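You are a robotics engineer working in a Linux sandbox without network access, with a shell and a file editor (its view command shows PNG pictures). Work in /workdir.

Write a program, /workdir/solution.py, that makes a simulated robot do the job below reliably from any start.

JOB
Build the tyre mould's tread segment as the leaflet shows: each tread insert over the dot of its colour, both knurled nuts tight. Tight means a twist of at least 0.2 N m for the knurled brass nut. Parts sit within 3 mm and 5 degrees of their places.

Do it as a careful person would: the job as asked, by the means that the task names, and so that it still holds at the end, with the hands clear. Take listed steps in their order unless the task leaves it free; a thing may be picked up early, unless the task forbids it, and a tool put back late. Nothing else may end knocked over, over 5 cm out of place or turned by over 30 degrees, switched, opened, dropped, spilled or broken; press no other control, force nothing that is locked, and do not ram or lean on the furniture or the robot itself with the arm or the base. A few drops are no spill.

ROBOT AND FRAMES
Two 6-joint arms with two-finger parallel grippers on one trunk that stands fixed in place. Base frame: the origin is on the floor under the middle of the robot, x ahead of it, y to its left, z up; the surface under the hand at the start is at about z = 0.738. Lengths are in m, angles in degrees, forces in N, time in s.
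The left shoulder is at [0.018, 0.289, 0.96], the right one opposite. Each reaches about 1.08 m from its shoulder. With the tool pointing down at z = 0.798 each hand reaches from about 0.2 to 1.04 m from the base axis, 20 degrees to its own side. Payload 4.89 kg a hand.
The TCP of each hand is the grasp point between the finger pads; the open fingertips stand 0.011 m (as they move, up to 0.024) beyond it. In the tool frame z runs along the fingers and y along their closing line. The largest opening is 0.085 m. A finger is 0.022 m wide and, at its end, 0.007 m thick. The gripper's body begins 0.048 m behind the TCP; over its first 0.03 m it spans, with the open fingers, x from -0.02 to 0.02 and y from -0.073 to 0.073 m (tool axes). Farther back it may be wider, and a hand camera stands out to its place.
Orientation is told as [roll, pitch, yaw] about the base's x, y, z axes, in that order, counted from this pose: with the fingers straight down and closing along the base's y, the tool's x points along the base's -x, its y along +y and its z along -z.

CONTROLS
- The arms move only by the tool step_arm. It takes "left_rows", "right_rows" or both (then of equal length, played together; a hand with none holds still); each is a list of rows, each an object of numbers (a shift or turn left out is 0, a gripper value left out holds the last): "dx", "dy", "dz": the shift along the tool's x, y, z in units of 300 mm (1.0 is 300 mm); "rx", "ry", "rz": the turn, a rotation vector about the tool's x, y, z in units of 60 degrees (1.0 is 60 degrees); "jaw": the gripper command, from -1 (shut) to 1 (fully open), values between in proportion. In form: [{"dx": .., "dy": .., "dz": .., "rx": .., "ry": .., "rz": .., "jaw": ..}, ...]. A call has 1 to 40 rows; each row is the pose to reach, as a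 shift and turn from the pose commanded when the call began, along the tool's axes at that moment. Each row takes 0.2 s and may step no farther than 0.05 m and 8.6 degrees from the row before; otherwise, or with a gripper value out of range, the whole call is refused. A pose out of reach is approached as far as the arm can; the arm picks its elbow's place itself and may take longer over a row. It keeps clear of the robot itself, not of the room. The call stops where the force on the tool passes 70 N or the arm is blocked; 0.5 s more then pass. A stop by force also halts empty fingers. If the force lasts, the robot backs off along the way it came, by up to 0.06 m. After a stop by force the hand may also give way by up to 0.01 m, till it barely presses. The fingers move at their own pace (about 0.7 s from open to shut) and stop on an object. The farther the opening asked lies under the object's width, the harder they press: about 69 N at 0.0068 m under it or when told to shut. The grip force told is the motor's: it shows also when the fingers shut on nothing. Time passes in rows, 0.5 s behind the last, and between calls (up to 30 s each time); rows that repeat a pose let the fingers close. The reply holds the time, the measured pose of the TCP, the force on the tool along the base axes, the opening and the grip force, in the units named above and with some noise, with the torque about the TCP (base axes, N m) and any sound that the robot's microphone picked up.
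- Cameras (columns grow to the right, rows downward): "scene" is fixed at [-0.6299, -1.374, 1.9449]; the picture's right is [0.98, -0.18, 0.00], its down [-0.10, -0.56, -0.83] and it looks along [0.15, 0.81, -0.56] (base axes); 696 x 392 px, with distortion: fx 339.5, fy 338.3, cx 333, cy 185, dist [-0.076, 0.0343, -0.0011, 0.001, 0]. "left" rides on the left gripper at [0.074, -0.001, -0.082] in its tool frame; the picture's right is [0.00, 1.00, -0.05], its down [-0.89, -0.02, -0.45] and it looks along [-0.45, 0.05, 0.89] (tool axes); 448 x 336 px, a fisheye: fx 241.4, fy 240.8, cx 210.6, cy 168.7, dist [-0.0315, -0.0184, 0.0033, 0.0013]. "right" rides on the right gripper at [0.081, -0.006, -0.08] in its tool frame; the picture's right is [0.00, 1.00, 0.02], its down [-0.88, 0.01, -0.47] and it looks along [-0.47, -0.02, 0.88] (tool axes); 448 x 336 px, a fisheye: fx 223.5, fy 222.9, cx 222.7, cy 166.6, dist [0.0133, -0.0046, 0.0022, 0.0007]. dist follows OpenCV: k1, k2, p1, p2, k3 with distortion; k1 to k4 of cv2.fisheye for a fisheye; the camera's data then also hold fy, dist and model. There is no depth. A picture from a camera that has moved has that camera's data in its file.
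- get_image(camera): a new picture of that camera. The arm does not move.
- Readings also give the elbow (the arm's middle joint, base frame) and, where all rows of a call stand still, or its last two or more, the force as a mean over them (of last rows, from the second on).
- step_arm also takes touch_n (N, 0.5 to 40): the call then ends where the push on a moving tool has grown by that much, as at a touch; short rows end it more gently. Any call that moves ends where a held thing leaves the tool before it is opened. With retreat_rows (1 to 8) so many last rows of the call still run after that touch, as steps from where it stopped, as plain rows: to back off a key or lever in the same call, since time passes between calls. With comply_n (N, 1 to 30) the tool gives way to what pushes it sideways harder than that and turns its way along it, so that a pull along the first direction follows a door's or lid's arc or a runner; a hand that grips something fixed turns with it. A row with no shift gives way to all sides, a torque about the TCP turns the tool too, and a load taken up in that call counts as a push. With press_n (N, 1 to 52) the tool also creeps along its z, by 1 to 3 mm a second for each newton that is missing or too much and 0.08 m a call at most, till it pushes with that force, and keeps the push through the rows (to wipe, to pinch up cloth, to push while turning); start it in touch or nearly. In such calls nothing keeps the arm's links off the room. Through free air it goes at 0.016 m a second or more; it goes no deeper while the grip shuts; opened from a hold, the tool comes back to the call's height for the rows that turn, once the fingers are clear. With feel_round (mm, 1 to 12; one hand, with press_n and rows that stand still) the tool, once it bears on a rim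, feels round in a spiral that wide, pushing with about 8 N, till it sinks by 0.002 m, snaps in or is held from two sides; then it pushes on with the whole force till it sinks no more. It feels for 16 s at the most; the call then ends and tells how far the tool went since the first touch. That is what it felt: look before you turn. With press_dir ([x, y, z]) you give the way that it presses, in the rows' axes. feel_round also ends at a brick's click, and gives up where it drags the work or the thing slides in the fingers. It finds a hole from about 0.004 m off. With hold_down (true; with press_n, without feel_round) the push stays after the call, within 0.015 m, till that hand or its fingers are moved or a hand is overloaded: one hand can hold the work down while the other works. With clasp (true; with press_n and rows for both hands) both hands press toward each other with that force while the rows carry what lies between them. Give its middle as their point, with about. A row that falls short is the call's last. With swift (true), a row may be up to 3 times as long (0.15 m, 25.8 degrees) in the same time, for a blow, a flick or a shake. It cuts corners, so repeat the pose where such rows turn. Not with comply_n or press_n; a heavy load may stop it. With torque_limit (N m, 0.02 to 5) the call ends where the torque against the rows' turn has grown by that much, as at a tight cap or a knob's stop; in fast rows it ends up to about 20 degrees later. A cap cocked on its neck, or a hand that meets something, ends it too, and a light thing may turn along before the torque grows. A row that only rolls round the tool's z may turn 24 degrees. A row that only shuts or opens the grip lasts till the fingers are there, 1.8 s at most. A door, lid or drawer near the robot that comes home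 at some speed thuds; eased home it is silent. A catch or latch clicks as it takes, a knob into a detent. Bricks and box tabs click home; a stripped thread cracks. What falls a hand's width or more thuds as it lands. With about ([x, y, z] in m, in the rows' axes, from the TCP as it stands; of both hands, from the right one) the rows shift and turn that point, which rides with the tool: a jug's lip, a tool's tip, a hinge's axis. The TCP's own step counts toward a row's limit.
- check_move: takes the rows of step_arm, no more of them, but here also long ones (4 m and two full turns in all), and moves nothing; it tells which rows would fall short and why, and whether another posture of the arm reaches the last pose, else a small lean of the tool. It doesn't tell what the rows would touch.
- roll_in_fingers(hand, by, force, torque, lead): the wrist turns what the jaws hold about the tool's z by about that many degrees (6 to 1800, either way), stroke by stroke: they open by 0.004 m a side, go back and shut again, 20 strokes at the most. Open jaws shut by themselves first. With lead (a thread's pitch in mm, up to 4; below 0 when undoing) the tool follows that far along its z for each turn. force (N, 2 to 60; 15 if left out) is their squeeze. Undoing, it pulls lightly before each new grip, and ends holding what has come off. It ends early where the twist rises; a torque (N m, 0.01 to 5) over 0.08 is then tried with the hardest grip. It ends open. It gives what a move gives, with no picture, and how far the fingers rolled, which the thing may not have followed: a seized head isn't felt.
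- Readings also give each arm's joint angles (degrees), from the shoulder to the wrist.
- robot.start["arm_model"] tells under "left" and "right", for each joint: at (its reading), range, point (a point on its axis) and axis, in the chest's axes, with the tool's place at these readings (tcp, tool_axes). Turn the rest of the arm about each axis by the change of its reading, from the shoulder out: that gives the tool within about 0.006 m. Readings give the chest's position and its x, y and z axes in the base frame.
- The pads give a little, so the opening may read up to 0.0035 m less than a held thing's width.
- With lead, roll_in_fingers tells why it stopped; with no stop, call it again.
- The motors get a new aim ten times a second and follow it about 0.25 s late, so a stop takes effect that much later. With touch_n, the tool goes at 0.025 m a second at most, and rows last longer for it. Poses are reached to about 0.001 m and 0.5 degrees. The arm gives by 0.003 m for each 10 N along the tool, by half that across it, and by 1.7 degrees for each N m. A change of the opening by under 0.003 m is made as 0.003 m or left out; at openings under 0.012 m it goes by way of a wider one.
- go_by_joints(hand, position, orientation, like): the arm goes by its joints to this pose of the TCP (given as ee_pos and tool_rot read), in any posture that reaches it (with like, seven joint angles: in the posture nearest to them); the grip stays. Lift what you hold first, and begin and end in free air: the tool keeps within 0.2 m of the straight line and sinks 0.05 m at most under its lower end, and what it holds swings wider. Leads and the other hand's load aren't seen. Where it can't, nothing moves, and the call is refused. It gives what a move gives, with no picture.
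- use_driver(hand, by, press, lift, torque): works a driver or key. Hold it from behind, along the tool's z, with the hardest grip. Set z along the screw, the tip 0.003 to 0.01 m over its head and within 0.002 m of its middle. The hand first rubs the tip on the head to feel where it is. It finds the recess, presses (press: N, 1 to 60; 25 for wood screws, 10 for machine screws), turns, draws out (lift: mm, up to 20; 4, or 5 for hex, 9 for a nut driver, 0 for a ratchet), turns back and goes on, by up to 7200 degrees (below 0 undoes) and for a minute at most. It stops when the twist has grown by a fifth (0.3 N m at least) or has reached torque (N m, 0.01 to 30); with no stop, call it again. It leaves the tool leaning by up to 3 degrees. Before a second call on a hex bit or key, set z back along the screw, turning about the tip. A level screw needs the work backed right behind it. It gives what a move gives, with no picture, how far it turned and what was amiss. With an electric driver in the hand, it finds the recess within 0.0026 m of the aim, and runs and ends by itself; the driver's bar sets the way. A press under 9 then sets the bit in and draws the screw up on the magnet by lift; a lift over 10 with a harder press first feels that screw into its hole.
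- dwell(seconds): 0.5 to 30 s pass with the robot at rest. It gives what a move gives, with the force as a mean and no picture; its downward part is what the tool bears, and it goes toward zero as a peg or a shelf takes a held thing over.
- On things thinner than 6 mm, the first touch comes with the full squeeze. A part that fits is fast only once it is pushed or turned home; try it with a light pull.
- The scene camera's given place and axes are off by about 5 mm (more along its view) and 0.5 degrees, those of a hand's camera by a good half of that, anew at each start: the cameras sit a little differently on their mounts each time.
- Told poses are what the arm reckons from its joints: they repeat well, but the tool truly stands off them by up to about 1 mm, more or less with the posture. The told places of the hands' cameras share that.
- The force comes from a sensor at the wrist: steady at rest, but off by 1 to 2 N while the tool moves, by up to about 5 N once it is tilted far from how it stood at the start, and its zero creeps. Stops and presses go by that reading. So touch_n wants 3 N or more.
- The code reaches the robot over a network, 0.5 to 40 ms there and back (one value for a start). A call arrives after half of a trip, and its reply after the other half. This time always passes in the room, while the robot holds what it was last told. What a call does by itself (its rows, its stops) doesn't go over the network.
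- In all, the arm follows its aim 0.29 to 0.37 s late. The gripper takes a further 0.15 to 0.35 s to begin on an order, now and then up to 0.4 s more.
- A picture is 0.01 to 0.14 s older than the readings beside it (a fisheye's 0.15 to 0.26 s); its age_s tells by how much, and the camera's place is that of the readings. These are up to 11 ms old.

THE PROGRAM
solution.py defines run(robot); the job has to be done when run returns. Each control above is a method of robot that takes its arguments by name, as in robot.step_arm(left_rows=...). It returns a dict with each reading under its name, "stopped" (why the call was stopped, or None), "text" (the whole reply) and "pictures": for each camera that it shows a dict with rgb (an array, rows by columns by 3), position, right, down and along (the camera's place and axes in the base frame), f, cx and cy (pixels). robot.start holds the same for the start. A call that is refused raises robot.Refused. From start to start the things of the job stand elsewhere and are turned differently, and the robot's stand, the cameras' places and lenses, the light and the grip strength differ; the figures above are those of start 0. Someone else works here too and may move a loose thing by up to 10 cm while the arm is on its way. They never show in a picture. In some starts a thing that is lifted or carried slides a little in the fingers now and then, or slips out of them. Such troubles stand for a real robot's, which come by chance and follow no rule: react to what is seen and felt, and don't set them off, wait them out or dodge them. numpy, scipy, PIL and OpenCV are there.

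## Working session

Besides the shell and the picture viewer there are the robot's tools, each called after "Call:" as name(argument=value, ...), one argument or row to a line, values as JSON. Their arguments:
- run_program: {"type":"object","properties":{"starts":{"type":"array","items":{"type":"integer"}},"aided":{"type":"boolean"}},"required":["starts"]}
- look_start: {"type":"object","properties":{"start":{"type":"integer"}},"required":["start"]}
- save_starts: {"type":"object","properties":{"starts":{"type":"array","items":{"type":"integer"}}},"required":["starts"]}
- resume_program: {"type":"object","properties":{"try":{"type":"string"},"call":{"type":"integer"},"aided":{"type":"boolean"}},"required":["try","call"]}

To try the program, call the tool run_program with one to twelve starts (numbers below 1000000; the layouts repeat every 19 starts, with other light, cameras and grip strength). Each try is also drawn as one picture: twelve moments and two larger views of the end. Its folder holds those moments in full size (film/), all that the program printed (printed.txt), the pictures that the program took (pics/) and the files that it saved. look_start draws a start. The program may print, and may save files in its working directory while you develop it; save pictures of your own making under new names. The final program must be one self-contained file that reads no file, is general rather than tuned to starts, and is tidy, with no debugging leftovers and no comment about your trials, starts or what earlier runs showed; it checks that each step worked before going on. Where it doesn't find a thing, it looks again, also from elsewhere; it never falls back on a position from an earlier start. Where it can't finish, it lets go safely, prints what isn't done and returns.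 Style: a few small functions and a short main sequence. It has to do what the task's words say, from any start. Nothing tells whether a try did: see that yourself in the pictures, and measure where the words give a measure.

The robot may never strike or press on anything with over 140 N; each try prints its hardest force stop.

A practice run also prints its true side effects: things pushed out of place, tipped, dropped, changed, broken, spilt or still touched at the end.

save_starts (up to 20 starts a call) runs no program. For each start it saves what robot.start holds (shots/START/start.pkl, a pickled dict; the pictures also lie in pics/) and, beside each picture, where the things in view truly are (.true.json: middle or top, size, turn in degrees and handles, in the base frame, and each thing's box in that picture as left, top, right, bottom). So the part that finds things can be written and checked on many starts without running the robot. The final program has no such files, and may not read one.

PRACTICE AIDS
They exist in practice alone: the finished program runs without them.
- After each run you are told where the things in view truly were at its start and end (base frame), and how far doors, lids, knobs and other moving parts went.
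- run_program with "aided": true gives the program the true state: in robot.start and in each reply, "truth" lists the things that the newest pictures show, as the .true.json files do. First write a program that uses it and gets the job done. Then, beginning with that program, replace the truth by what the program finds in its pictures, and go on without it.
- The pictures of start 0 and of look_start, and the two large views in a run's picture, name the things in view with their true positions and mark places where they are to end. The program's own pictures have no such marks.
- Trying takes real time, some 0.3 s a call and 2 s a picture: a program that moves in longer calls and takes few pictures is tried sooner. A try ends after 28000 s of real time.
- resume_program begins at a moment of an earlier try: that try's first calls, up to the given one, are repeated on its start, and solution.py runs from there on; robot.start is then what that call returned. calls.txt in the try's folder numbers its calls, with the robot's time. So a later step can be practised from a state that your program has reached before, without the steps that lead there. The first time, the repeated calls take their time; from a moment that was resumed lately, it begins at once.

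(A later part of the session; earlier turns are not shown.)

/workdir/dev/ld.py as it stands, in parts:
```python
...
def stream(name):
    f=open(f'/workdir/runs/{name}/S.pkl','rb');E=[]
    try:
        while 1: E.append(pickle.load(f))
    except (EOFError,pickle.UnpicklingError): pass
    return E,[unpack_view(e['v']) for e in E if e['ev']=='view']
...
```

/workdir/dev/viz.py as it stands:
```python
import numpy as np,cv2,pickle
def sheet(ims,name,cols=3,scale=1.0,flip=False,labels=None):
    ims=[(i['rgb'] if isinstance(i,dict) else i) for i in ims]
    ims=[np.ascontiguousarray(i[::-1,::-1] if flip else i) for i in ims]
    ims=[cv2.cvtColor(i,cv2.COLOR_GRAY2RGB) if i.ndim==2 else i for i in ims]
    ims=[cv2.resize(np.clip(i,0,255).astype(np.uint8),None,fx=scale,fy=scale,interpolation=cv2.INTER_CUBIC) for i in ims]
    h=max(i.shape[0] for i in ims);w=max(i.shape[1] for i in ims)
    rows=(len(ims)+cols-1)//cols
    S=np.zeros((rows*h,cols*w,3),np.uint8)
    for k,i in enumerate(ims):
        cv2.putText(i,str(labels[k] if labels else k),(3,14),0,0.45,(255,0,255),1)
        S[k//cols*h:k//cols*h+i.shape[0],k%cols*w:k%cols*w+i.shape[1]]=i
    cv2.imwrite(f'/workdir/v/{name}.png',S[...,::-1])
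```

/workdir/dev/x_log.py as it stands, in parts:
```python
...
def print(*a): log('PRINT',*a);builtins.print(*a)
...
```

```bash
cd /workdir/dev && cat s7_arm.py s9_main.py x_log.py
```

```text
# ---------------------------------------------------------------- the arms

class Failed(Exception):
    """A step did not work."""


class Lost(Exception):
    """The job cannot go on."""


class Arm:
    OPEN, WRIST, SIDE, REACH, MARGIN = 0.085, 0.242, 0.134, 0.805, 0.015

    def __init__(self, robot, hand):
        self.robot, self.hand, self.reply = robot, hand, robot.start
        self.sign = 1 if hand == "left" else -1
        self.shoulder = np.add(robot.start["chest position"], [0.06, 0.42 * self.sign, 0])
        self.home = shift(*self.shoulder + [0.29, 0.18 * self.sign, 0.04]) @ DOWN
        self.frame, self.mount = np.eye(4), np.eye(4)
        self.bench = self.other = self.held = None

    def read(self, name):
        return np.array(self.reply[f"{self.hand}_{name}"])

    @property
    def pose(self):
        angles = Rotation.from_euler("xyz", self.read("tool_rot"), degrees=True)
        return self.frame @ shift(*self.read("ee_pos")) @ turn(angles.as_rotvec(degrees=True)) @ DOWN

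    @property
    def opening(self):
        return float(self.read("opening"))

    def view(self, reply):
        return View(reply["pictures"][self.hand], self.pose, self.opening, self.frame, self.mount)

    def look(self):
        return self.view(self.robot.get_image(camera=self.hand))

    def posture(self, tool):
        """How far the arm stretches for this pose, the way that it points, and the tool's lean and spin."""
        wrist = tool[:3, 3] - self.WRIST * tool[:3, 2] - self.shoulder
        pan = heading(wrist) + self.sign * np.degrees(np.arcsin(min(1, self.SIDE / norm(wrist[:2]))))
        across = turn(pan * Z)[:3, 1]
        stretch = norm(wrist + self.sign * self.SIDE * across - 0.1 * unit(np.cross(tool[:3, 2], across)))
        lean = swing(-Z, tool[:3, 2])
        spin = heading((turn(-lean) @ tool @ DOWN)[:3, 0])
        return stretch, pan, lean, pan + wrap(spin - pan)

    def strain(self, tool):
        """How near this pose takes the wrist to the end of its range (0 to 1); infinite out of reach."""
        stretch, pan, _, spin = self.posture(tool)
        return ((spin - pan) / 170) ** 2 if 0.17 < stretch < self.REACH and abs(spin - pan) < 170 else np.inf

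    def way(self, *stops):
        """Poses through the stops, a row apart, that turn the wrist through its free range."""
        for start, end in zip(stops, stops[1:]):
            a, b = (np.hstack([pose[:3, 3], *self.posture(pose)[2:]]) for pose in (start, end))
            count = int(max(norm((b - a)[:3]) / 0.04, (norm((b - a)[3:6]) + abs(b - a)[6]) / 8) + 0.99)
            yield from (shift(*s[:3]) @ turn(s[3:6]) @ turn(s[6] * Z) @ DOWN for s in np.linspace(a, b, count + 1)[1:])
            yield from [end] * bool(count)

    def call(self, control, **arguments):
        """Runs one of the robot's controls and tells why it stopped."""
        try:
            self.reply = control(**arguments)
        except self.robot.Refused as refusal:
            raise Failed(f"a move of the {self.hand} arm was refused: {refusal}")
        if self.held and "left the tool" in str(self.reply["stopped"]):
            lost, self.held = self.held, None
            raise Failed(f"the {lost.kind} slipped out of the fingers")
        return self.reply["stopped"]

    def play(self, steps, opening=None, **options):
        """One call of step_arm; the steps are poses in the tool's frame."""
        rows = [dict(zip(("dx", "dy", "dz", "rx", "ry", "rz"), np.append(s[:3, 3] / 0.3, turn_of(s) / 60).tolist()))
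                for s in steps]
        if opening is not None:
            rows[0]["jaw"] = float(np.clip(2 * opening / self.OPEN - 1, -1, 1))
        return self.call(self.robot.step_arm, **{f"{self.hand}_rows": rows}, **options)

    def stay(self, rows=1, **options):
        return self.play([np.eye(4)] * rows, **options)

    def move(self, *goals, opening=None):
        poses = [*self.way(self.pose, *goals), goals[-1], goals[-1]]
        while poses:
            steps = [inv(self.pose) @ p for p in poses[:40]]
            steps = list(itertools.takewhile(lambda step: norm(turn_of(step)) < 165, steps))
            if self.play(steps, opening):
                raise Failed(f"the {self.hand} arm was stopped: {self.reply['stopped']}")
            poses = poses[len(steps):]
        if norm((self.pose - goals[-1])[:3, 3]) > 0.01:
            raise Failed(f"the {self.hand} arm fell short")

    def creep(self, goal):
        """Goes slowly to the goal and stops at a touch; tells how far is left."""
        step = inv(self.pose) @ goal
        shares = [*np.linspace(0, 1, min(int(norm(step[:3, 3]) / (5 * MM)), 36) + 2)[1:], 1, 1]
        if not self.play([shift(*step[:3, 3] * s) @ turn(turn_of(step) * s) for s in shares], touch_n=5):
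            whole = np.round((goal - self.pose)[:3, 3] / MM) * MM  # the motors aim at whole millimetres
            if 0 < norm(whole) < 4 * MM:
                self.play([inv(self.pose) @ shift(*whole) @ self.pose] * 2)
        return norm((goal - self.pose)[:3, 3])

    def lower(self, height):
        """Creeps straight down to this height; tells how far is left."""
        return self.creep(shift(z=height - self.pose[2, 3]) @ self.pose)

    def cloud(self, tool, opening=None):
        """Points on the gripper and on what it holds."""
        held = [self.held.points] if self.held else []
        return put(tool, np.vstack([gripper_cloud(opening or self.opening), *held]))

    def hover(self, tool, opening=None):
        """The pose raised over the height of loose parts and clear of all else."""
        tool = shift(z=max(0, self.bench.base[2, 3] + 0.04 - self.cloud(tool, opening)[:, 2].min())) @ tool
        while self.bench.gaps(self.cloud(tool, opening)).min() < self.MARGIN:
            tool = shift(z=5 * MM) @ tool
        return tool

    def travel(self, goal, opening=None):
        """Goes up, across as low as is safe, and down to a goal in free air."""
        wide = max(opening or 0, self.opening)
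        ends = [self.hover(self.pose, wide), self.hover(goal, wide)]
        if ends[0][2, 3] > self.pose[2, 3] + 5 * MM:
            self.move(ends[0])
        height = min(end[2, 3] for end in ends)
        while any(self.bench.gaps(self.cloud(pose, wide)).min() < 0.8 * self.MARGIN for pose in self.finely(*ends)):
            height += 0.015
            ends = [shift(z=max(0, height - end[2, 3])) @ end for end in ends]
        self.move(*ends, goal, opening=opening)

    def finely(self, start, end):
        poses = [start, *self.way(start, end)]
        return [a + share * (b - a) for a, b in zip(poses, poses[1:]) for share in (0.33, 0.67, 1)]

    def park(self):
        if norm((self.pose - self.home)[:3, 3]) > 0.02:
            self.travel(self.home)


def nearest(arms, part):
    return min(arms, key=lambda arm: norm(part.middle - arm.shoulder))


# ---------------------------------------------------------------- looking

def look_at(arm, point, stance, spin=0, lean=0):
    """A list of one picture, or none, taken with the point at about this stance in the tool's frame."""
    arm.other.park()
    outward = unit(np.cross(point - arm.shoulder, Z))
    spin += heading(arm.bench.base[:, 1])
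    choices = []
    for tip, more in itertools.product((0, 12, 24, 36, 48), (0, -40, 40)):
        ideal = shift(*point) @ turn(tip * outward) @ turn((spin + more) * Z) @ turn(lean * Y) @ DOWN @ inv(shift(*stance))
        tool = arm.hover(ideal, Arm.OPEN)
        choices.append((arm.strain(tool) + tip / 12 + abs(more) / 30 + (tool - ideal)[2, 3] / 0.02, tool))
    cost, tool = min(choices, key=lambda choice: choice[0])
    if np.isinf(cost):
        return []
    arm.travel(tool, Arm.OPEN)
    return [arm.look()]


def look_closely(arm, point):
    stances = (0.05, 0.085, 0.065), (-0.025, 0, 0.065), (0.05, -0.085, 0.065)
    return [view for stance in stances for view in look_at(arm, point, stance)]


def find_base(arms):
    """The carrier's rough pose, from the first pictures or from others taken high over the table."""
    views = [arm.view(arm.robot.start) for arm in arms]
    for arm, x in itertools.product(arms, (0.6, 0.75, 0.45)):
        plain, base = max((spot_base(view, arm.shoulder[2] - 0.194) for view in views), key=lambda found: found[0])
        if plain > 15:
            return base
        arm.other.move(shift(z=0.05) @ arm.other.home)
        arm.move(shift(x, 0, arm.shoulder[2] + 0.09) @ DOWN)
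        views = [arm.look()]
    raise Lost("the carrier was not found")


def find_bench(arms):
    """Finds the carrier and the leaflet, and how each camera sits on its hand."""
    bench = Bench(find_base(arms), 1.0)
    for arm in arms:
        arm.bench = arm.other.bench = bench
        stances = [(0.16, 0, 0), (0.09, 0, 25), (0.11, 0, -20), (0.1, -80, 0), (0.1, 0, 0), (0.1, 80, 0)][::arm.sign]
        views = [view for height, spin, lean in stances + [(0.1, 135 * arm.sign, 0)]
                 for view in look_at(arm, bench.base[:3, 3], (0.02, 0, height), spin, lean)]
        views += [view for y in (-0.15, 0.15) for view in look_at(arm, bench.base[:3, 3], (0.02, y, 0.18))]
        arm.mount, base, scale = calibrate(views, bench.base)
        if arm is arms[0]:
            bench = Bench(base, scale)
            bench.fixed.append(bench.find_leaflet(views))
        arm.frame = bench.base @ inv(base)
    return bench


def survey(arms, missing):
    """Looks over the whole table for the missing parts, from other angles each time."""
    bench, views = arms[0].bench, []
    spin = next(bench.spins)
    for arm in sorted(arms, key=lambda arm: abs(arm.pose[1, 3])):
        for x, ys in ((0.03, (0.11, -0.03, -0.17)), (0.2, (-0.17, -0.03, 0.11)), (0.37, (0.22, 0.09, -0.04, -0.17))):
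            for y in ys:
                views += look_at(arm, put(bench.base, [-x * arm.sign, y, -0.025]), (-0.01, 0, 0.18), spin, 15)
    bench.fixed[-1] = bench.find_leaflet(views)
    bench.find_parts(views, missing)


def locate(arms, kind, missing):
    """A loose part of this kind, just seen from close by."""
    bench = arms[0].bench
    for again in range(4):
        if again:
            survey(arms, missing)
        guesses = [part for part in bench.loose if (part.kind in family_of(kind) if again else
                                                    part.kind == kind and part.score - bench.doubt(part) > FAINT / 2)]
        for guess in sorted(guesses, key=lambda part: (part.kind != kind) / 2 + bench.doubt(part) - part.score):
            part = bench.revise(guess, look_closely(nearest(arms, guess), guess.middle), missing)
            if part in bench.loose and part.kind == kind:
                bench.tried.append(part.middle)
                return part
    raise Lost(f"no loose {kind} was found")


# ---------------------------------------------------------------- the job

Step = collections.namedtuple("Step", "part entry caught")


def leaflet_steps(bench):
    """Each part in its place, in the leaflet's order, with the offset that it comes from and its guides' height."""
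    def step(kind, place, entry, caught, yaw=0):
        pose = bench.base @ shift(*np.multiply(place, bench.size)) @ turn(yaw * Z)
        return Step(Part(kind, pose, bench.scale), bench.base[:3, :3] @ entry * bench.size, caught * bench.size)

    return ([step(colour, (x, 0, 0), (2, 0, 12), 4) for colour, x in DOTS.items()]
            + [step("pin", (x, 0, tread(x) - 11.2), (0, 0, 17), 8) for x in DOTS.values() if x]
            + [step("dowel", (x, y, -12.3), (0, 0, 17), 10.5) for x in (-60, 60) for y in (37, -37)]
            + [step("plate", (0, y, 0), (0, y / 15, 21), 9) for y in (37, -37)]
            + [step("clamp", (x, 0, 0), (0, 0, 59), 9, 180 * (x < 0)) for x in (-120, 120)]
            + [step("nut", (x, 0, 44.6), (0, 0, 14), 9) for x in (-120, 120)])


def deliver(arms, steps):
    """Takes a loose part to the first step's place, by way of a free place if it cannot be gripped for that."""
    goal = steps[0].part
    for _ in range(3):
        part = locate(arms, goal.kind, [step.part.kind for step in steps])
        way = choose_way(arms, part, goal)
        pick(way.take)
        arms[0].bench.loose.remove(part)
        if way.meeting:
            hand_over(way.take, way.give, way.meeting)
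        if way.goal is goal:
            return seat(way.give.arm, way.give.part, steps[0])
        set_down(way.give.arm, way.give.part)


def let_go(arms):
    """Puts down whatever is held and takes both hands clear."""
    for arm in 3 * sorted(arms, key=lambda arm: bool(arm.held)):
        with contextlib.suppress(Failed):
            if arm.held:
                set_down(arm, laid_out(arm, arm.held.at(DOWN @ arm.held.pose)))
            arm.park()


def attempt(action, arms, *arguments):
    try:
        return action(arms, *arguments)
    except Failed as trouble:
        print(f"Trying again: {trouble}.")
        let_go(arms)
        return np.inf


def carry_out(arms, steps):
    """Works at the first step until its part is home."""
    proud = None
    for _ in range(6):
        if proud is None:
            attempt(deliver, arms, steps)
        proud = attempt(secure, arms, steps[0].part)
        if proud is not None and proud < 2 * MM:
            return
    raise Lost(f"the {steps[0].part.kind} would not go home")


def run(robot):
    arms = left, right = Arm(robot, "left"), Arm(robot, "right")
    left.other, right.other = right, left
    bench = find_bench(arms)
    steps = leaflet_steps(bench)
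    try:
        while steps:
            carry_out(arms, steps)
            bench.placed.append(steps.pop(0).part)
        print("The tread segment is built and both nuts are tight.")
    except Lost as trouble:
        print(f"Giving up: {trouble}. Not done: {', '.join(step.part.kind for step in steps)}.")
    let_go(arms)


# ---- dev logging
import pickle,time,traceback,builtins
np.set_printoptions(precision=1,suppress=True,linewidth=200)
LOG=open('log.txt','w');STREAM=open('S.pkl','wb');ST=dict(n=0,t=0,truth=[],views=0,arms=None)
def log(*a): builtins.print(f"[{ST['n']} {ST['t']:.0f}s]",*a,file=LOG,flush=True)
def print(*a): log('PRINT',*a);builtins.print(*a)
def six(T): return np.append(T[:3,3]*1000,turn_of(T)).round(1)
def kind_(t):
    n=t['name'].split()[-1]
    return t['name'].split('-')[0] if n=='insert' else n
def dump(**k): pickle.dump(k,STREAM);STREAM.flush()
def pp(p): return (p.kind,p.pose,p.scale,p.score)
def state(b): return dict(base=b.base,scale=b.scale,fixed=[pp(p) for p in b.fixed],placed=[pp(p) for p in b.placed],loose=[pp(p) for p in b.loose])
def vs_truth(p,axes=np.eye(3)):
    T=[t for t in ST['truth'] if kind_(t)==p.kind]
    if not T: return 'T:none'
    t=min(T,key=lambda t:norm(t['centre']-p.middle));pts=p.points;c=p.middle
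    return f"T:{(t['centre']-c)@axes*1000} y{wrap(t['yaw']-heading(p.pose[:,0])) if p.shape.width else 0:.0f} t{t.get('tilt')}/{np.degrees(np.arccos(p.pose[2,2]*.999999)):.0f}"
class Proxy:
    def __init__(s,r): s.r=r;s.start=r.start;s.Refused=r.Refused
    def __getattr__(s,name):
        def call(**k):
            rep=getattr(s.r,name)(**k);ST['n']+=1;ST['t']=rep.get('time_s',ST['t'])
            if rep.get('truth'): ST['truth']=rep['truth']
            st=rep.get('stopped')
            if ST['t']>2300: raise SystemError('too long')
            if st and not any(w in st for w in('as much as was asked','it sank','torque asked')): log('  STOP',name,st[:250])
            snd=[l for l in rep.get('text','').split('\n') if 'sound' in l.lower() or 'heard' in l.lower()]
            if snd: log('  SOUND',snd)
            dump(ev='call',name=name,n=ST['n'],args=k,rep={a:b for a,b in rep.items() if a not in('pictures',)})
            return rep
        return call
def wrap_(owner,name,after=None,before=None):
    f=owner[name] if isinstance(owner,dict) else getattr(owner,name)
    def g(*a,**k):
        c=before(*a,**k) if before else None
        r=f(*a,**k)
        if after: after(r,c,*a,**k)
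        return r
    owner.__setitem__(name,g) if isinstance(owner,dict) else setattr(owner,name,g)
G_=globals()
def on_view(v,c,arm,*a):
    v.id=ST['views'];ST['views']+=1
    d={k:v.__dict__[k] for k in ('focal','centre','lens','told','tool','opening','pose','id')};d['rgb']=v.rgb.astype(np.uint8)
    dump(ev='view',v=dict(d,hand=arm.hand,truth=ST['truth'],n=ST['n']))
wrap_(Arm,'view',on_view)
def on_bench(b,c,arms):
    ST['arms']=arms;log('bench',six(b.base),round(b.scale,4),[six(a.mount) for a in arms],six(inv(b.base)@arms[1].frame@b.base),'leaflet',six(inv(b.base)@b.fixed[-1].pose))
wrap_(G_,'find_bench',on_bench)
def on_parts(r,c,b,views,missing):
    log('survey',f'{time.process_time()-c:.0f}s','leaflet',six(inv(b.base)@b.fixed[-1].pose),' '.join(f'{p.kind}{p.score*100:.0f}'+'L'*bool(p.pose[2,2]<.7) for p in b.loose))
def pre_parts(b,views,missing):
    dump(ev='survey',views=[v.id for v in views],missing=missing,state=state(b),n=ST['n']);return time.process_time()
wrap_(Bench,'find_parts',on_parts,pre_parts)
wrap_(Bench,'revise',lambda p,c,b,g,views,m:log('revise',g.kind,f'{g.score:.2f}','->',p.kind,f'{p.score:.2f}',len(views),'at',put(inv(b.base),p.middle)*1000,vs_truth(p)),
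      lambda b,g,views,m:dump(ev='revise',guess=pp(g),views=[v.id for v in views],missing=m,state=state(b),n=ST['n']))
def desc(g):
    t=g.part.pose@g.hold
    return f'{g.arm.hand[0]}{g.cost:.0f}w{g.width*1000:.1f}l{np.degrees(np.arccos(-t[2,2]*.99999)):.0f}'
wrap_(G_,'choose_way',lambda w,c,arms,p,goal:log('== way',p.kind,desc(w.take),desc(w.give),'direct' if w.goal is goal else 'RELOCATE'))
def on_stay(r,c,arm,rows=1,**o):
    if 'opening' in o:
        if arm.read('finger_force')>10 or o['opening']<c[1]: log(f"  shut {o['opening']*1000:.1f} -> {arm.opening*1000:.1f} F{arm.read('finger_force')}",arm.read('ft_force'),six(inv(c[0])@arm.pose))
    else: log('  press',o.get('press_n'),o.get('feel_round',''),six(inv(ST['goal'])@arm.pose),arm.read('ft_force'),(r or '')[:200])
wrap_(Arm,'stay',on_stay,lambda arm,*a,**k:(arm.pose,arm.opening))
def on_creep(r,c,arm,goal,*a,**k):
    ST['goal']=goal
    if r>1.5*MM: log('  creep',six(inv(goal)@arm.pose),arm.read('ft_force'))
wrap_(Arm,'creep',on_creep)
def on_hold(r,c,arm):
    was=c.at(arm.pose@c.pose);seen=arm.held.at(arm.pose@arm.held.pose)
    dump(ev='hold',view=ST['views']-1,part=pp(was),n=ST['n'],state=state(arm.bench))
    log('  hold',('SLID',(seen.middle-was.middle)@arm.pose[:3,:3]*1000,turn_of(inv(arm.pose)@seen.pose@inv(c.pose))) if arm.held is not c else '',f'w{arm.opening*1000:.1f}',vs_truth(was,arm.pose[:3,:3]))
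wrap_(G_,'check_hold',on_hold,lambda arm:arm.held)
def pre_confirm(arms,goal): dump(ev='confirm',first=ST['views'],part=pp(goal),n=ST['n'],state=state(arms[0].bench))
wrap_(G_,'inspect',lambda r,c,arms,goal:log('  inspect',goal.kind,six(inv(goal.pose)@r.pose) if r else 'ABSENT',f'{r.score:.2f}' if r else '',vs_truth(goal,goal.pose[:3,:3])),pre_confirm)
wrap_(G_,'push_home',lambda r,c,arms,goal:log('  pushed',goal.kind,r and round(r*1000,1)))
run_=run
def run(robot):
    try: run_(Proxy(robot))
    except Exception: log(traceback.format_exc());builtins.print('CRASH')
    log('end',f'cpu {time.process_time():.0f}')
```

```bash
cd /workdir/dev && cat s8_grip.py
```

```text
# ---------------------------------------------------------------- choosing grips

Grip = collections.namedtuple("Grip", "cost arm part hold width")
Way = collections.namedtuple("Way", "cost goal take give meeting")
TIP_HEIGHTS = {**dict.fromkeys(DOTS, [8, 14]), "pin": [18], "dowel": [16], "plate": [23], "clamp": [22], "nut": [4]}
SQUEEZE, SLACK = 8 * MM, 11 * MM
PITCH, TORQUE = 1.25, 0.4


def resting(up):
    """The turn that lays a part on that one of its sides which faces away from this direction."""
    return turn(swing(np.sign(up) * (abs(up) == abs(up).max()), Z))


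def holds(part):
    """The ways to hold the part from above: a cost, the tool's pose in the part's frame, and the width."""
    rest = resting(part.pose[2, :3])
    points, middle = put(rest, part.shape.points * part.size), put(rest, part.shape.middle * part.size)
    if rest[2, 2] > 0.5:
        middle, tips = 0 * middle, np.multiply(TIP_HEIGHTS[part.kind], part.size)
        ways = tips, range(0, 360, 90 if part.shape.width else 360), (0, -4, 4, -9, 9), (0, -14, 14, -28, 28)
    else:
        tips = sorted({max(points[:, 2].min() + 2.2 * MM, points[:, 2].max() - depth * MM) for depth in (11, 20)})
        ways = tips, range(0, 360, 90), (0, -6, 6, -12, 12, -14, 14, -45, 45), (0, -15, 15)
    for tip, spin, aside, lean in itertools.product(*ways):
        frame = shift(*middle[:2], tip) @ turn(spin * Z) @ shift(aside * MM)
        local = put(inv(frame), points)
        between = local[(abs(local[:, 0]) < 11 * MM) & (local[:, 2] > MM)]
        if len(between) and np.ptp(between[:, 0]) > 7.5 * MM and np.ptp(between[:, 1]) < 0.06:
            width, pivot = np.ptp(between[:, 1]), 11 * MM * (np.cos(np.radians(lean)) + abs(np.sin(np.radians(lean))))
            tool = frame @ shift(0, between[:, 1].min() + width / 2, pivot) @ turn(lean * Y) @ DOWN
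            x, y, z = put(inv(tool), points).T
            pressed = (abs(x) < 11 * MM) & (z < 11 * MM) & (abs(y) > width / 2 - 0.6 * MM)
            if pressed.any() and np.hypot(np.ptp(x[pressed]), np.ptp(z[pressed])) > 6 * MM:
                cost = abs(aside) ** 0.5 + abs(lean) / 3 + (tip - tips[0]) / MM + 4 * (spin % 180 > 0)
                yield cost, inv(rest) @ tool @ shift(z=11 * MM - fingertip(width)), width


def trouble(arm, tool, width, but=None):
    """What speaks against opening the fingers at this pose: reach, and things close to the gripper."""
    strain = arm.strain(tool)
    gaps = arm.bench.gaps(put(tool, gripper_cloud(round(width + SLACK, 3))), but) / MM if strain < np.inf else np.zeros(1)
    return 2 * strain + (np.maximum(7 - gaps, 0) ** 3).sum() / 10 if gaps.min() > 0.2 else np.inf


def grips(arm, part):
    """For each way to hold the part, the best grip of this arm."""
    likes = part.likes()
    if not part.shape.width and abs(part.pose[2, 2]) < 0.7:
        rolled = part.pose @ turn(heading(part.pose[2]) * Z)
        ends = [np.eye(4)] + [shift(*2 * part.shape.middle * part.size) @ turn(180 * X)] * (part.kind == "dowel")
        likes = [part.at(rolled @ end) for end in ends]
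    elif abs(part.pose[2, 2]) < 0.7:
        likes = [part]
    return [min((Grip(cost + trouble(arm, like.pose @ hold, width, part), arm, like, hold, width) for like in likes),
                key=lambda grip: grip.cost) for cost, hold, width in holds(likes[0])]


def meeting(take, give):
    """The two tools' poses for passing a part from one grip to the other in the air; None if they would touch."""
    bench, sign = take.arm.bench, take.arm.sign
    for like in take.part.at(np.eye(4)).likes(90):
        first, second = take.hold, like.pose @ give.hold
        part = shift(max(bench.base[0, 3] - 0.1, 0.42), 0, bench.base[2, 3] + 0.1)
        part[:3, :3] = Rotation.align_vectors([-sign * Y - Z, sign * Y - Z], [first[:3, 2], second[:3, 2]])[0].as_matrix()
        tools = [part @ shift(*-like.middle) @ hold for hold in (first, second)]
        points = put(inv(second) @ first, gripper_cloud(round(take.width + SLACK, 3)))[:, None]
        blocks = gripper_blocks(give.width + SLACK)
        apart = norm(np.maximum(abs(points - blocks.mean(1)) - np.ptp(blocks, axis=1) / 2, 0)).min()
        if apart > 4 * MM and take.arm.strain(tools[0]) + give.arm.strain(tools[1]) < 1:
            return tools


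def plan(arms, part, goal):
    """The ways to bring the part to the goal, the best first; one that has to be tipped over passes from hand to hand."""
    takes, gives = ({arm: grips(arm, thing) for arm in arms} for thing in (part, goal))
    if resting(part.pose[2, :3])[2] @ resting(goal.pose[2, :3])[2] > 0.5:
        pairs = [pair for arm in arms for pair in zip(takes[arm], gives[arm])]
    else:
        pairs = [pair for arm in arms for pair in itertools.product(cheapest(takes[arm])[:40], cheapest(gives[arm.other])[:5])]
    for way in cheapest(Way(take.cost + give.cost + 8 * norm(part.middle - take.arm.shoulder), goal, take, give, None)
                        for take, give in pairs):
        tools = way.take.arm is not way.give.arm and meeting(way.take, way.give)
        if way.take.arm is way.give.arm or tools:
            yield way._replace(meeting=tools)


def cheapest(choices):
    return sorted((choice for choice in choices if choice.cost < np.inf), key=lambda choice: choice.cost)


def laid_out(arm, part):
    """The part, on the side that is now under it, at the roomiest place on the felt that the arm reaches."""
    bench = arm.bench
    level = part.at(turn(swing(part.pose[:3, :3] @ resting(part.pose[2, :3])[2, :3], Z)) @ part.pose)
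    foot = np.append(level.middle[:2], level.points[:, 2].min())
    spots = put(bench.board.pose, [np.multiply((x, y, 0), bench.size) for x in range(-260, 261, 20) for y in (-82, -20, 40)])
    places = [part.at(shift(*spot - foot) @ level.pose) for spot in spots if arm.strain(shift(*spot) @ DOWN) < np.inf]
    things = np.vstack([thing.points for thing in bench.fixed + bench.loose])
    return max(places, key=lambda place: (bench.gaps(place.points).min() > -MM, norm(things - place.middle).min()))


def choose_way(arms, part, goal):
    """The way to the goal or, for a part that is hemmed in or upside down, to a free place on the felt."""
    ways = [*itertools.islice((way for way in plan(arms, part, goal) if way.give.hold[2, 2] < -0.99), 1)]
    if not ways or ways[0].take.cost > 22:
        tipped = part.at(part.pose @ turn(90 * Y * (part.pose[2, 2] < -0.7)))
        ways += itertools.islice(plan(arms, part, laid_out(nearest(arms, part), tipped)), 1)
    if not ways:
        raise Failed(f"there is no way to grip the {part.kind}")
    return min(ways, key=lambda way: way.take.cost + 8 * (way.goal is not goal))


# ---------------------------------------------------------------- handling parts

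def grasp(grip, tool):
    """Feels the way to the tool's pose and shuts the fingers on the part."""
    arm = grip.arm
    if arm.creep(tool) > 2.5 * MM:
        raise Failed(f"the fingers met something on their way to the {grip.part.kind}")
    miss = inv(arm.pose) @ tool
    arm.stay(opening=grip.width - SQUEEZE if grip.width > 0.02 else 0)
    if not -2.5 * MM < arm.opening - grip.width < 1.3 * MM + 0.02 * grip.width:
        arm.stay(opening=max(arm.opening, grip.width) + SLACK)
        raise Failed(f"the fingers did not find the {grip.part.kind}")
    arm.held = grip.part.at(shift(miss[0, 3], 0, miss[2, 3]) @ inv(grip.hold))


def release(arm):
    arm.stay(opening=arm.opening + 0.8 * SLACK)
    arm.held = None


def pick(grip):
    arm, tool = grip.arm, grip.part.pose @ grip.hold
    arm.other.park()
    arm.travel(arm.hover(tool @ shift(z=-0.06), grip.width + SLACK), grip.width + SLACK)
    grasp(grip, tool)


def hand_over(take, give, tools):
    """Passes the part to the other hand, which grips it from another side."""
    take.arm.travel(tools[0])
    give.arm.travel(tools[1] @ shift(z=-0.06), give.width + SLACK)
    grasp(give, take.arm.pose @ inv(tools[0]) @ tools[1])
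    release(take.arm)
    take.arm.creep(take.arm.pose @ shift(z=-0.05))
    take.arm.park()


def check_hold(arm):
    """Looks whether the part has slid in the fingers, and takes note of where it is now."""
    view = arm.look()
    part = arm.held.at(view.tool @ arm.held.pose)
    tries = [fit(part.at(shift(z=-drop * MM) @ part.pose), [view], [0.7, 0.2, 2 if drop else 0.3, 0.2, 0.5, 0.2],
                 view.tool[:3, :3], reaches=(3, 2, 2)) for drop in (0, -3, 2, 4, 6, 8, 10, 12)]
    seen = max(tries, key=lambda seen: seen.score - 5 * norm(seen.middle - part.middle))
    if norm(seen.middle - part.middle) > 2 * MM and seen.score > max(tries[0].score + 0.05, FAINT):
        arm.held = seen.at(inv(view.tool) @ seen.pose)


def set_down(arm, place):
    """Puts the held part down on the felt."""
    tool = place.pose @ inv(arm.held.pose)
    arm.travel(arm.hover(tool))
    arm.creep(shift(z=-3 * MM) @ tool)
    place.score = SURE
    arm.bench.loose.append(place)
    release(arm)


def seat(arm, place, step):
    """Sets the held part over its place and presses it on; feels round for the way in if it sticks."""
    arm.travel(arm.hover(shift(*step.entry) @ place.pose @ inv(arm.held.pose)))
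    check_hold(arm)
    home = place.pose @ inv(arm.held.pose)
    if arm.creep(shift(*step.entry) @ home) > 4 * MM:
        raise Failed(f"something is in the way of the {place.kind}")
    if step.entry[:2].any():
        arm.creep(shift(z=(arm.pose - home)[2, 3]) @ home)
    arm.lower(home[2, 3])
    for options in ({"press_n": 12}, {"press_n": 18, "feel_round": 4}):
        arm.stay(6, **options)
        if (arm.pose - home)[2, 3] > step.caught:
            check_hold(arm)
        if (arm.pose @ arm.held.pose - place.pose)[2, 3] < step.caught:
            return roll(arm, 600) if place.kind == "nut" else release(arm)
    raise Failed(f"the {place.kind} did not go in")


def roll(arm, degrees):
    """Screws the nut on, and lets go of it; tells whether it has come tight."""
    arm.held = None
    stopped = arm.call(arm.robot.roll_in_fingers, hand=arm.hand, by=degrees, lead=PITCH, torque=TORQUE)
    return "torque asked" in str(stopped)


def tighten(arms, nut):
    """Grips the nut on its stud and turns it until the wrist feels the torque."""
    grip = choose_way(arms, nut, nut).take
    pick(grip)
    if not any(roll(grip.arm, 1800) for _ in range(4)):
        raise Failed("the nut did not come tight")


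def push_home(arms, goal):
    """Presses on a part with the tips of the shut fingers; tells how high it stands, or None if they miss it."""
    grip = min((grip for arm in arms for grip in grips(arm, goal) if grip.hold[2, 2] < -0.99),
               key=lambda grip: grip.cost + 20 * norm(grip.arm.pose[:3, 3] - goal.middle))
    arm, top = grip.arm, goal.points[norm((goal.points - goal.pose[:3, 3])[:, :2]) < 12 * MM, 2].max()
    tool = grip.part.pose @ grip.hold @ shift(y=17 * MM * (goal.kind == "clamp"))
    tool[2, 3] = top + fingertip(0)
    arm.other.park()
    arm.travel(arm.hover(shift(z=0.02) @ tool), 0)
    arm.creep(shift(z=-4 * MM) @ tool)
    for force in (20, 52, 52):
        if (arm.pose - tool)[2, 3] > 0.7 * MM:
            arm.stay(8, press_n=force)
    proud = (arm.pose - tool)[2, 3]
    return proud if proud > -3 * MM else None


def inspect(arms, goal):
    """The part as the pictures show it on its place; None if it is not there."""
    arm = min(arms, key=lambda arm: norm(arm.pose[:3, 3] - goal.middle))
    views, others = look_closely(arm, goal.middle), arm.bench.near(goal.middle)
    seen = best_first(fit(goal.at(shift(z=proud * MM) @ goal.pose), views, [2, 2, 2, 1, 1, 1], others=others)
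                      for proud in (0, 4, 8))[0]
    miss = inv(goal.pose) @ seen.pose
    return seen if seen.score > LIKELY and norm(miss[:2, 3]) < 3 * MM and norm(turn_of(miss)) < 5 else None


def secure(arms, goal):
    """Drives the part home if it stands proud; tells how high it stands then, or None if it is not on its place."""
    if goal.kind == "dowel":  # the cameras hardly tell it from its empty hole
        return push_home(arms, goal)
    seen = inspect(arms, goal)
    if seen and (goal.kind == "nut" or seen.middle[2] > goal.middle[2] + 1.2 * MM):
        tighten(arms, seen) if goal.kind == "nut" else push_home(arms, goal)
        seen = inspect(arms, goal)
    return seen and seen.middle[2] - goal.middle[2]
```

```bash
cd /workdir && ls; ls runs | tail -30; cat dev/lg.sh dev/ld.py dev/calls.py dev/ed.py; df -h /workdir | tail -1
```

```text
dev
mont.py
pics
runs
shots
solution.py
start0
things.py
v
006_start13
006_start14
006_start15
006_start16
006_start17
006_start18
007_start15
007_start18
007_start2
007_start6
008_start16
009_start16
010_start16
011_start16
012_start0
012_start1
012_start13
012_start16
013_start0
013_start1
013_start14
013_start17
013_start18
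013_start2
013_start3
013_start4
013_start5
013_start6
013_start7
013_start8
# usage: lg.sh run pattern before after [max]
grep -B$3 -A$4 -m${5:-1} -E "$2" /workdir/runs/$1/log.txt | sed 's/stopped in row.*hand): //; s/; the commanded.*//; s/  */ /g; s/\[ /[/g' | cut -c1-150
import sys,time,pickle,glob;sys.path.insert(0,'/workdir/dev')
import os
for f in sorted(glob.glob('/workdir/dev/s[0-9]*.py')): exec(compile(open(f).read(),f,'exec'))
from viz import sheet
np.set_printoptions(precision=2,suppress=True,linewidth=170)
def unpack_view(d):
    v=View.__new__(View);v.__dict__.update(d);v.rgb=v.rgb.astype(np.float32);return v
def loadrun(name):
    D=pickle.load(open(f'/workdir/runs/{name}/P.pkl','rb'));D['V']=[unpack_view(d) for d in D['P']];return D
def data(i):
    D=pickle.load(open(f'/workdir/dev/data/{i}.pkl','rb'));D['V']=[unpack_view(d) for d in D.pop('P')];return D
def kind(t):
    n=t['name'].split()[-1]
    return t['name'].split('-')[0] if n=='insert' else n
def crop(v,c,half,size=110):
    d=unit(np.array(c)-v.pose[:3,3]);T=shift(*c);x=unit(np.cross(v.pose[:3,1],d));T[:3,0]=-x;T[:3,1]=-np.cross(d,x)
    return sample(v.rgb,v.project(plane(T,half,half,2*half/size)))
def true_part(t,k):
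    kd=kind(t);sh=SHAPES[kd]
    return Part(kd,shift(*t['centre'])@turn(t['yaw']*Z)@shift(*-sh.middle*k*MM),k)
def over(v,parts,half,size=300,c=None,others=(),draw=True):
    c=parts[0].middle if c is None else np.array(c)
    d=unit(c-v.pose[:3,3]);T=shift(*c);x=unit(np.cross(v.pose[:3,1],d));T[:3,0]=-x;T[:3,1]=-np.cross(d,x);T[:3,2]=d
    uv=v.project(plane(T,half,half,2*half/size)).astype(np.float32)
    im=np.clip(cv2.remap(v.rgb,uv,None,cv2.INTER_CUBIC),0,255).astype(np.uint8)
    for p in parts if draw else ():
        P,_=p.outline(v,[p,*others])
        if not len(P): continue
        ok=sample(v.clear,v.project(P))>.5
        r=(P-v.pose[:3,3])@T[:3,:3];q=r[:,:2]/r[:,2:]*norm(c-v.pose[:3,3])/(2*half/size)+size/2
        for a,o in zip(q,ok):
            if abs(a).max()<2000: cv2.circle(im,tuple(np.round(a).astype(int)),1 if size>200 else 0,(255,0,0) if o else (0,0,255),-1)
    return im
def mosaic(V,b,parts=(),st=.0017,z=-20):
    T=b.base@shift(0.015,0.03,z*MM);G=plane(T,.52,.3,st)
    im=np.dstack([overlay(V,[v.rgb[...,c] for v in V],G) for c in range(3)]).clip(0,255).astype(np.uint8)[::-1].copy()
    for p in parts:
        q=put(inv(T),p.points)[:,:2]/st*[1,-1]+[im.shape[1]/2,im.shape[0]/2]
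        cv2.polylines(im,[cv2.convexHull(q.astype(np.int32))],True,(255,0,0));cv2.putText(im,f'{p.kind[:3]}{p.score*100:.0f}',tuple(q.max(0).astype(int)),0,.33,(0,0,0))
    return im
def stream(name):
    f=open(f'/workdir/runs/{name}/S.pkl','rb');E=[]
    try:
        while 1: E.append(pickle.load(f))
    except (EOFError,pickle.UnpicklingError): pass
    return E,[unpack_view(e['v']) for e in E if e['ev']=='view']
def upart(t):
    p=Part(*t[:3]);p.score=t[3];return p
def ubench(s):
    b=Bench(s['base'],s['scale']);b.fixed,b.placed,b.loose=([upart(t) for t in s[k]] for k in('fixed','placed','loose'));return b
from ld import *
name,a,b=sys.argv[1],int(sys.argv[2]),int(sys.argv[3])
E,V=stream(name);B=[e for e in E if 'state' in e][0]['state']['base']
np.set_printoptions(precision=1)
for e in E:
    if e['ev']=='call' and a<=e['n']<=b and e['name']!='get_image':
        h=e['args'].get('hand') or ('left' if 'left_rows' in e['args'] else 'right');r=e['rep']
        print(e['n'],h[0],{k:v for k,v in e['args'].items() if 'rows' not in k and k!='press_dir'},put(inv(B),r[h+'_ee_pos'])*1000,r[h+'_tool_rot'],'F',np.array(r[h+'_ft_force'])@B[:3,:3],'M',(np.array(r[h+'_moment'])@B[:3,:3]*100).round(),r[h+'_opening'],r[h+'_finger_force'],(r['stopped'] or '')[11:70])
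def sub(f,*pairs):
    s=open(f).read()
    for a,b in zip(pairs[::2],pairs[1::2]):
        assert s.count(a)==1,(f,s.count(a),a)
        s=s.replace(a,b)
    open(f,'w').write(s)
def cut(f,a,b,new):
    s=open(f).read();i=s.index(a);j=s.index(b,i) if b else len(s)
    open(f,'w').write(s[:i]+new+s[j:])
/dev/vda        252G  6.0G   76G   8% /
```

```bash
cd /workdir/dev; for s in 0 1 2 3 4 5 6 7 8 14 17 18; do echo "== $s: $(tail -1 ../runs/013_start$s/log.txt)"; grep PRINT ../runs/013_start$s/log.txt | cut -c1-120 | sed 's/PRINT Trying again://' | head -14; done
```

```text
== 0: [697 1611s] end cpu 145
[207 370s]  the white slipped out of the fingers.
[406 728s]  the right arm fell short.
[435 790s]  the right arm fell short.
[463 847s]  the right arm fell short.
[471 868s]  the right arm fell short.
[479 889s]  the right arm fell short.
[509 947s]  the right arm fell short.
[696 1607s] PRINT The tread segment is built and both nuts are tight.
== 1: [403 783s] end cpu 64
[129 245s]  the yellow did not go in.
[288 529s]  the pin did not go in.
[321 607s]  the pin did not go in.
[353 684s]  the pin did not go in.
[395 765s]  the left arm fell short.
[402 779s] PRINT Giving up: the pin would not go home. Not done: pin, pin, pin, pin, dowel, dowel, dowel, dowel, plate, 
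== 2: [590 1382s] end cpu 99
[482 853s]  the clamp did not go in.
[589 1377s] PRINT The tread segment is built and both nuts are tight.
== 3: [847 1933s] end cpu 152
[262 460s]  the blue did not go in.
[430 765s]  the dowel slipped out of the fingers.
[461 832s]  the right arm fell short.
[468 853s]  the left arm fell short.
[499 916s]  the right arm fell short.
[527 974s]  the right arm fell short.
[606 1120s]  the left arm fell short.
[624 1154s]  the plate slipped out of the fingers.
[846 1928s] PRINT The tread segment is built and both nuts are tight.
== 4: [649 1224s] end cpu 108
[119 228s]  something is in the way of the yellow.
[355 641s]  the right arm fell short.
[363 664s]  the right arm fell short.
[371 687s]  the right arm fell short.
[399 748s]  the right arm fell short.
[407 769s]  the right arm fell short.
[438 836s]  the right arm fell short.
[467 893s]  the right arm fell short.
[518 987s]  something is in the way of the plate.
[543 1040s]  something is in the way of the plate.
[568 1091s]  something is in the way of the plate.
[648 1219s] PRINT Giving up: the plate would not go home. Not done: plate, plate, clamp, clamp, nut, nut.
== 5: [534 983s] end cpu 180
[277 483s]  the fingers met something on their way to the white.
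[294 522s]  the fingers met something on their way to the white.
[311 560s]  the fingers met something on their way to the white.
[383 697s]  the fingers met something on their way to the white.
[454 830s]  the fingers met something on their way to the white.
[525 962s]  the fingers met something on their way to the white.
[533 979s] PRINT Giving up: the white would not go home. Not done: white, pin, pin, pin, pin, dowel, dowel, dowel, dowel
== 6: [699 1588s] end cpu 146
[367 668s]  the right arm fell short.
[378 691s]  there is no way to grip the dowel.
[388 714s]  there is no way to grip the dowel.
[440 806s]  there is no way to grip the dowel.
[516 957s]  the left arm fell short.
[698 1583s] PRINT The tread segment is built and both nuts are tight.
== 7: [924 1774s] end cpu 142
[659 1308s]  the nut did not go in.
[690 1374s]  the nut did not go in.
[765 1500s]  the nut did not go in.
[838 1623s]  the nut did not go in.
[911 1748s]  the nut did not go in.
[923 1770s] PRINT Giving up: the nut would not go home. Not done: nut, nut.
== 8: [661 1540s] end cpu 122
[176 318s]  the blue did not go in.
[357 644s]  the right arm fell short.
[385 707s]  the right arm fell short.
[413 767s]  the right arm fell short.
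[660 1535s] PRINT The tread segment is built and both nuts are tight.
== 14: [775 1613s] end cpu 165
[563 980s]  the clamp slipped out of the fingers.
[691 1342s]  the nut slipped out of the fingers.
[774 1608s] PRINT The tread segment is built and both nuts are tight.
== 17: [945 1630s] end cpu 315
[86 161s]  the left arm fell short.
[100 185s]  the left arm fell short.
[425 773s]  the fingers did not find the pin.
[475 875s]  the fingers did not find the pin.
[554 1000s]  the fingers did not find the pin.
[614 1104s]  the fingers did not find the pin.
[699 1237s]  the fingers did not find the pin.
[795 1383s]  the fingers did not find the pin.
[936 1611s]  the fingers did not find the pin.
[944 1625s] PRINT Giving up: the pin would not go home. Not done: pin, dowel, dowel, dowel, dowel, plate, plate, clamp, 
== 18: [417 708s] end cpu 252
[112 196s]  the fingers met something on their way to the yellow.
[128 223s]  the fingers met something on their way to the yellow.
[144 250s]  the fingers met something on their way to the yellow.
[232 399s]  the fingers met something on their way to the yellow.
[320 546s]  the fingers met something on their way to the yellow.
[408 690s]  the fingers met something on their way to the yellow.
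[416 704s] PRINT Giving up: the yellow would not go home. Not done: yellow, green, blue, white, pin, pin, pin, pin, dowe
```

```bash
cd /workdir/dev; python calls.py 013_start0 392 412; python - <<'E'
from ld import *
E,V=stream('013_start0')
for e in E:
    if e['ev']=='call' and e['n'] in (396,397): print(e['rep']['text'][:900]); print(e['rep'].keys())
E
```

```text
392 r {} [ 53.4 120.5   6.2] [0.0, 0.0, -15.3] F [0.1 0.7 0. ] M [-9.  4.  2.] 0.0092 68.5 
393 r {} [ 53.3 120.4  78.7] [0.0, 0.0, -15.3] F [ 0.4  0.1 -0.7] M [-1.  6.  0.] 0.0092 68.5 
394 r {} [-56.6  39.3  84.2] [-0.1, 0.2, -13.4] F [-0.   0.9 -0.8] M [-16.   0.   1.] 0.0092 68.9 
396 r {'touch_n': 5} [-57.5  39.5  42.6] [-0.1, 0.2, -13.9] F [ 0.6  0.  -0.5] M [-4.  8.  4.] 0.0092 69.1 
397 r {} [-56.5  39.7  43.5] [-0.1, 0.2, -13.9] F [ 0.2 -0.  -0.7] M [-3.  3.  3.] 0.0092 68.9 
398 r {'touch_n': 5} [-56.8  39.9  35.6] [0.0, 0.2, -13.9] F [-0.5  0.2 -1. ] M [-11.   3.   3.] 0.0092 68.8 row 4 (right hand): the force on the tool changed by as muc
399 r {'press_n': 12} [-56.9  40.3  33.9] [0.1, 0.2, -13.9] F [ 0.1 -3.3 12.5] M [-17.   2.   2.] 0.0092 68.7 
400 r {} [-56.9  40.3  33.9] [0.1, 0.2, -13.9] F [ 0.4 -0.1  0.3] M [0. 4. 2.] 0.0181 0.0 
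401 r {} [-56.6  40.   62.5] [0.1, -0.2, -13.9] F [ 0.6  1.  -0.6] M [-16.   7.   0.] 0.0181 0.1 
402 r {} [-56.7  39.2  68.6] [0.1, 0.3, -13.9] F [0.  0.  0.2] M [-3.  1. -2.] 0.0 55.0 
403 r {'touch_n': 5} [-56.5  39.3  45.6] [0.1, -0.1, -13.9] F [0.4 1.  0.1] M [-7.  8.  2.] 0.0 58.5 row 7 (right hand): the force on the tool changed by as muc
404 r {'press_n': 20} [-57.6  40.   44.2] [0.3, -0.4, -13.9] F [ 1.8 -1.  18.2] M [-13.  15.   1.] 0.0 58.5 
405 r {'press_n': 52} [-58.   39.9  38.7] [0.0, -0.3, -13.9] F [ 7.4 -9.9 51.3] M [-57. -14.   2.] 0.0 58.7 
406 r {} [-58.   39.9  39.1] [0.0, -0.5, -13.9] F [-1.1  1.6  5.9] M [-10.   8.   2.] 0.0 58.6 
407 r {} [-57.   40.1  65.5] [-0.2, -0.2, -13.9] F [ 0.2  0.1 -0.4] M [-4.  3.  2.] 0.0 55.7 
408 r {} [ 544.  -110.3  227.3] [0.1, 0.2, -0.1] F [ 0.2  0.5 -0.1] M [-9.  2.  1.] 0.0 55.5 
409 r {} [-57.2 -38.7  68.8] [0.0, -0.1, -13.7] F [ 0.4  0.5 -0.1] M [-9.  3.  1.] 0.0 55.6 
410 r {'touch_n': 5} [-57.3 -39.4  34.5] [0.0, -0.1, -13.7] F [ 0.7 -0.6  0.4] M [6. 8. 4.] 0.0 55.4 
411 r {} [-57.  -39.4  60.1] [0.0, -0.1, -13.7] F [ 0.7  0.6 -0.6] M [-10.   8.   2.] 0.0 55.5 
412 r {} [393.7  98.3  57. ] [0.1, 0.0, -14.2] F [ 0.8 -0.3 -0.3] M [ 1. 12.  1.] 0.0853 0.0 
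time_s: 710.4
left_ee_pos: [0.3514, 0.601, 0.9993]
left_tool_rot: [0.0, -0.1, -0.1]
left_ft_force: [-0.3, 0.1, -0.8]
left_mean force: [-0.17, 0.44, -0.57]
left_moment: [-0.02, -0.06, 0.02]
left_opening: 0.0853
left_finger_force: 0.1
left_joint angles: [-54.9, -22.1, 0.0, 128.8, 106.8, 89.9, -55.0]
left_elbow: [-0.026, 0.2849, 1.354]
right_ee_pos: [0.6377, -0.0515, 0.8134]
right_tool_rot: [-0.1, 0.2, -13.9]
right_ft_force: [-0.1, -0.6, -0.5]
right_mean force: [-0.06, -0.45, -0.68]
right_moment: [0.09, 0.02, 0.04]
right_opening: 0.0092
right_finger_force: 69.1
right_joint angles: [21.3, 38.1, 0.0, 89.5, 127.4, 90.0, 35.2]
right_elbow: [0.3019, -0.3189, 1.2949]
right joints allow a turn about the tool's z of: [140.0, -210.0]
chest position: [-0.0002, 0.0, 0.96]
chest axes: [[1.0, 0.0, 0.0], [0.0, 1.0, 0.0], [0.0, 0.0, 1.0]]
dict_keys(['stopped', 'text', 'time_s', 'left_ee_pos', 'left_tool_rot', 'left_ft_force', 'left_mean force', 'left_moment', 'left_opening', 'left_finger_force', 'left_joint angles', 'left_elbow', 'right_ee_pos', 'right_tool_rot', 'right_ft_force', 'right_mean force', 'right_moment', 'right_opening', 'right_finger_force', 'right_joint angles', 'right_elbow', "right joints allow a turn about the tool's z of", 'chest position', 'chest axes', 'truth'])
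time_s: 711.4
left_ee_pos: [0.3514, 0.601, 0.9993]
left_tool_rot: [0.0, -0.1, -0.1]
left_ft_force: [-0.2, 0.3, -0.6]
left_moment: [-0.05, -0.04, 0.0]
left_opening: 0.0853
left_finger_force: 0.1
left_joint angles: [-54.9, -22.1, 0.0, 128.8, 106.8, 90.0, -55.0]
left_elbow: [-0.026, 0.2849, 1.354]
right_ee_pos: [0.6376, -0.0525, 0.8143]
right_tool_rot: [-0.1, 0.2, -13.9]
right_ft_force: [-0.1, -0.2, -0.7]
right_moment: [0.04, 0.02, 0.03]
right_opening: 0.0092
right_finger_force: 68.9
right_joint angles: [21.2, 37.9, 0.0, 89.6, 127.3, 90.0, 35.1]
right_elbow: [0.3011, -0.319, 1.2949]
right joints allow a turn about the tool's z of: [140.0, -210.0]
chest position: [-0.0002, 0.0, 0.96]
chest axes: [[1.0, 0.0, 0.0], [0.0, 1.0, 0.0], [0.0, 0.0, 1.0]]
dict_keys(['stopped', 'text', 'time_s', 'left_ee_pos', 'left_tool_rot', 'left_ft_force', 'left_moment', 'left_opening', 'left_finger_force', 'left_joint angles', 'left_elbow', 'right_ee_pos', 'right_tool_rot', 'right_ft_force', 'right_moment', 'right_opening', 'right_finger_force', 'right_joint angles', 'right_elbow', "right joints allow a turn about the tool's z of", 'chest position', 'chest axes', 'truth'])
```

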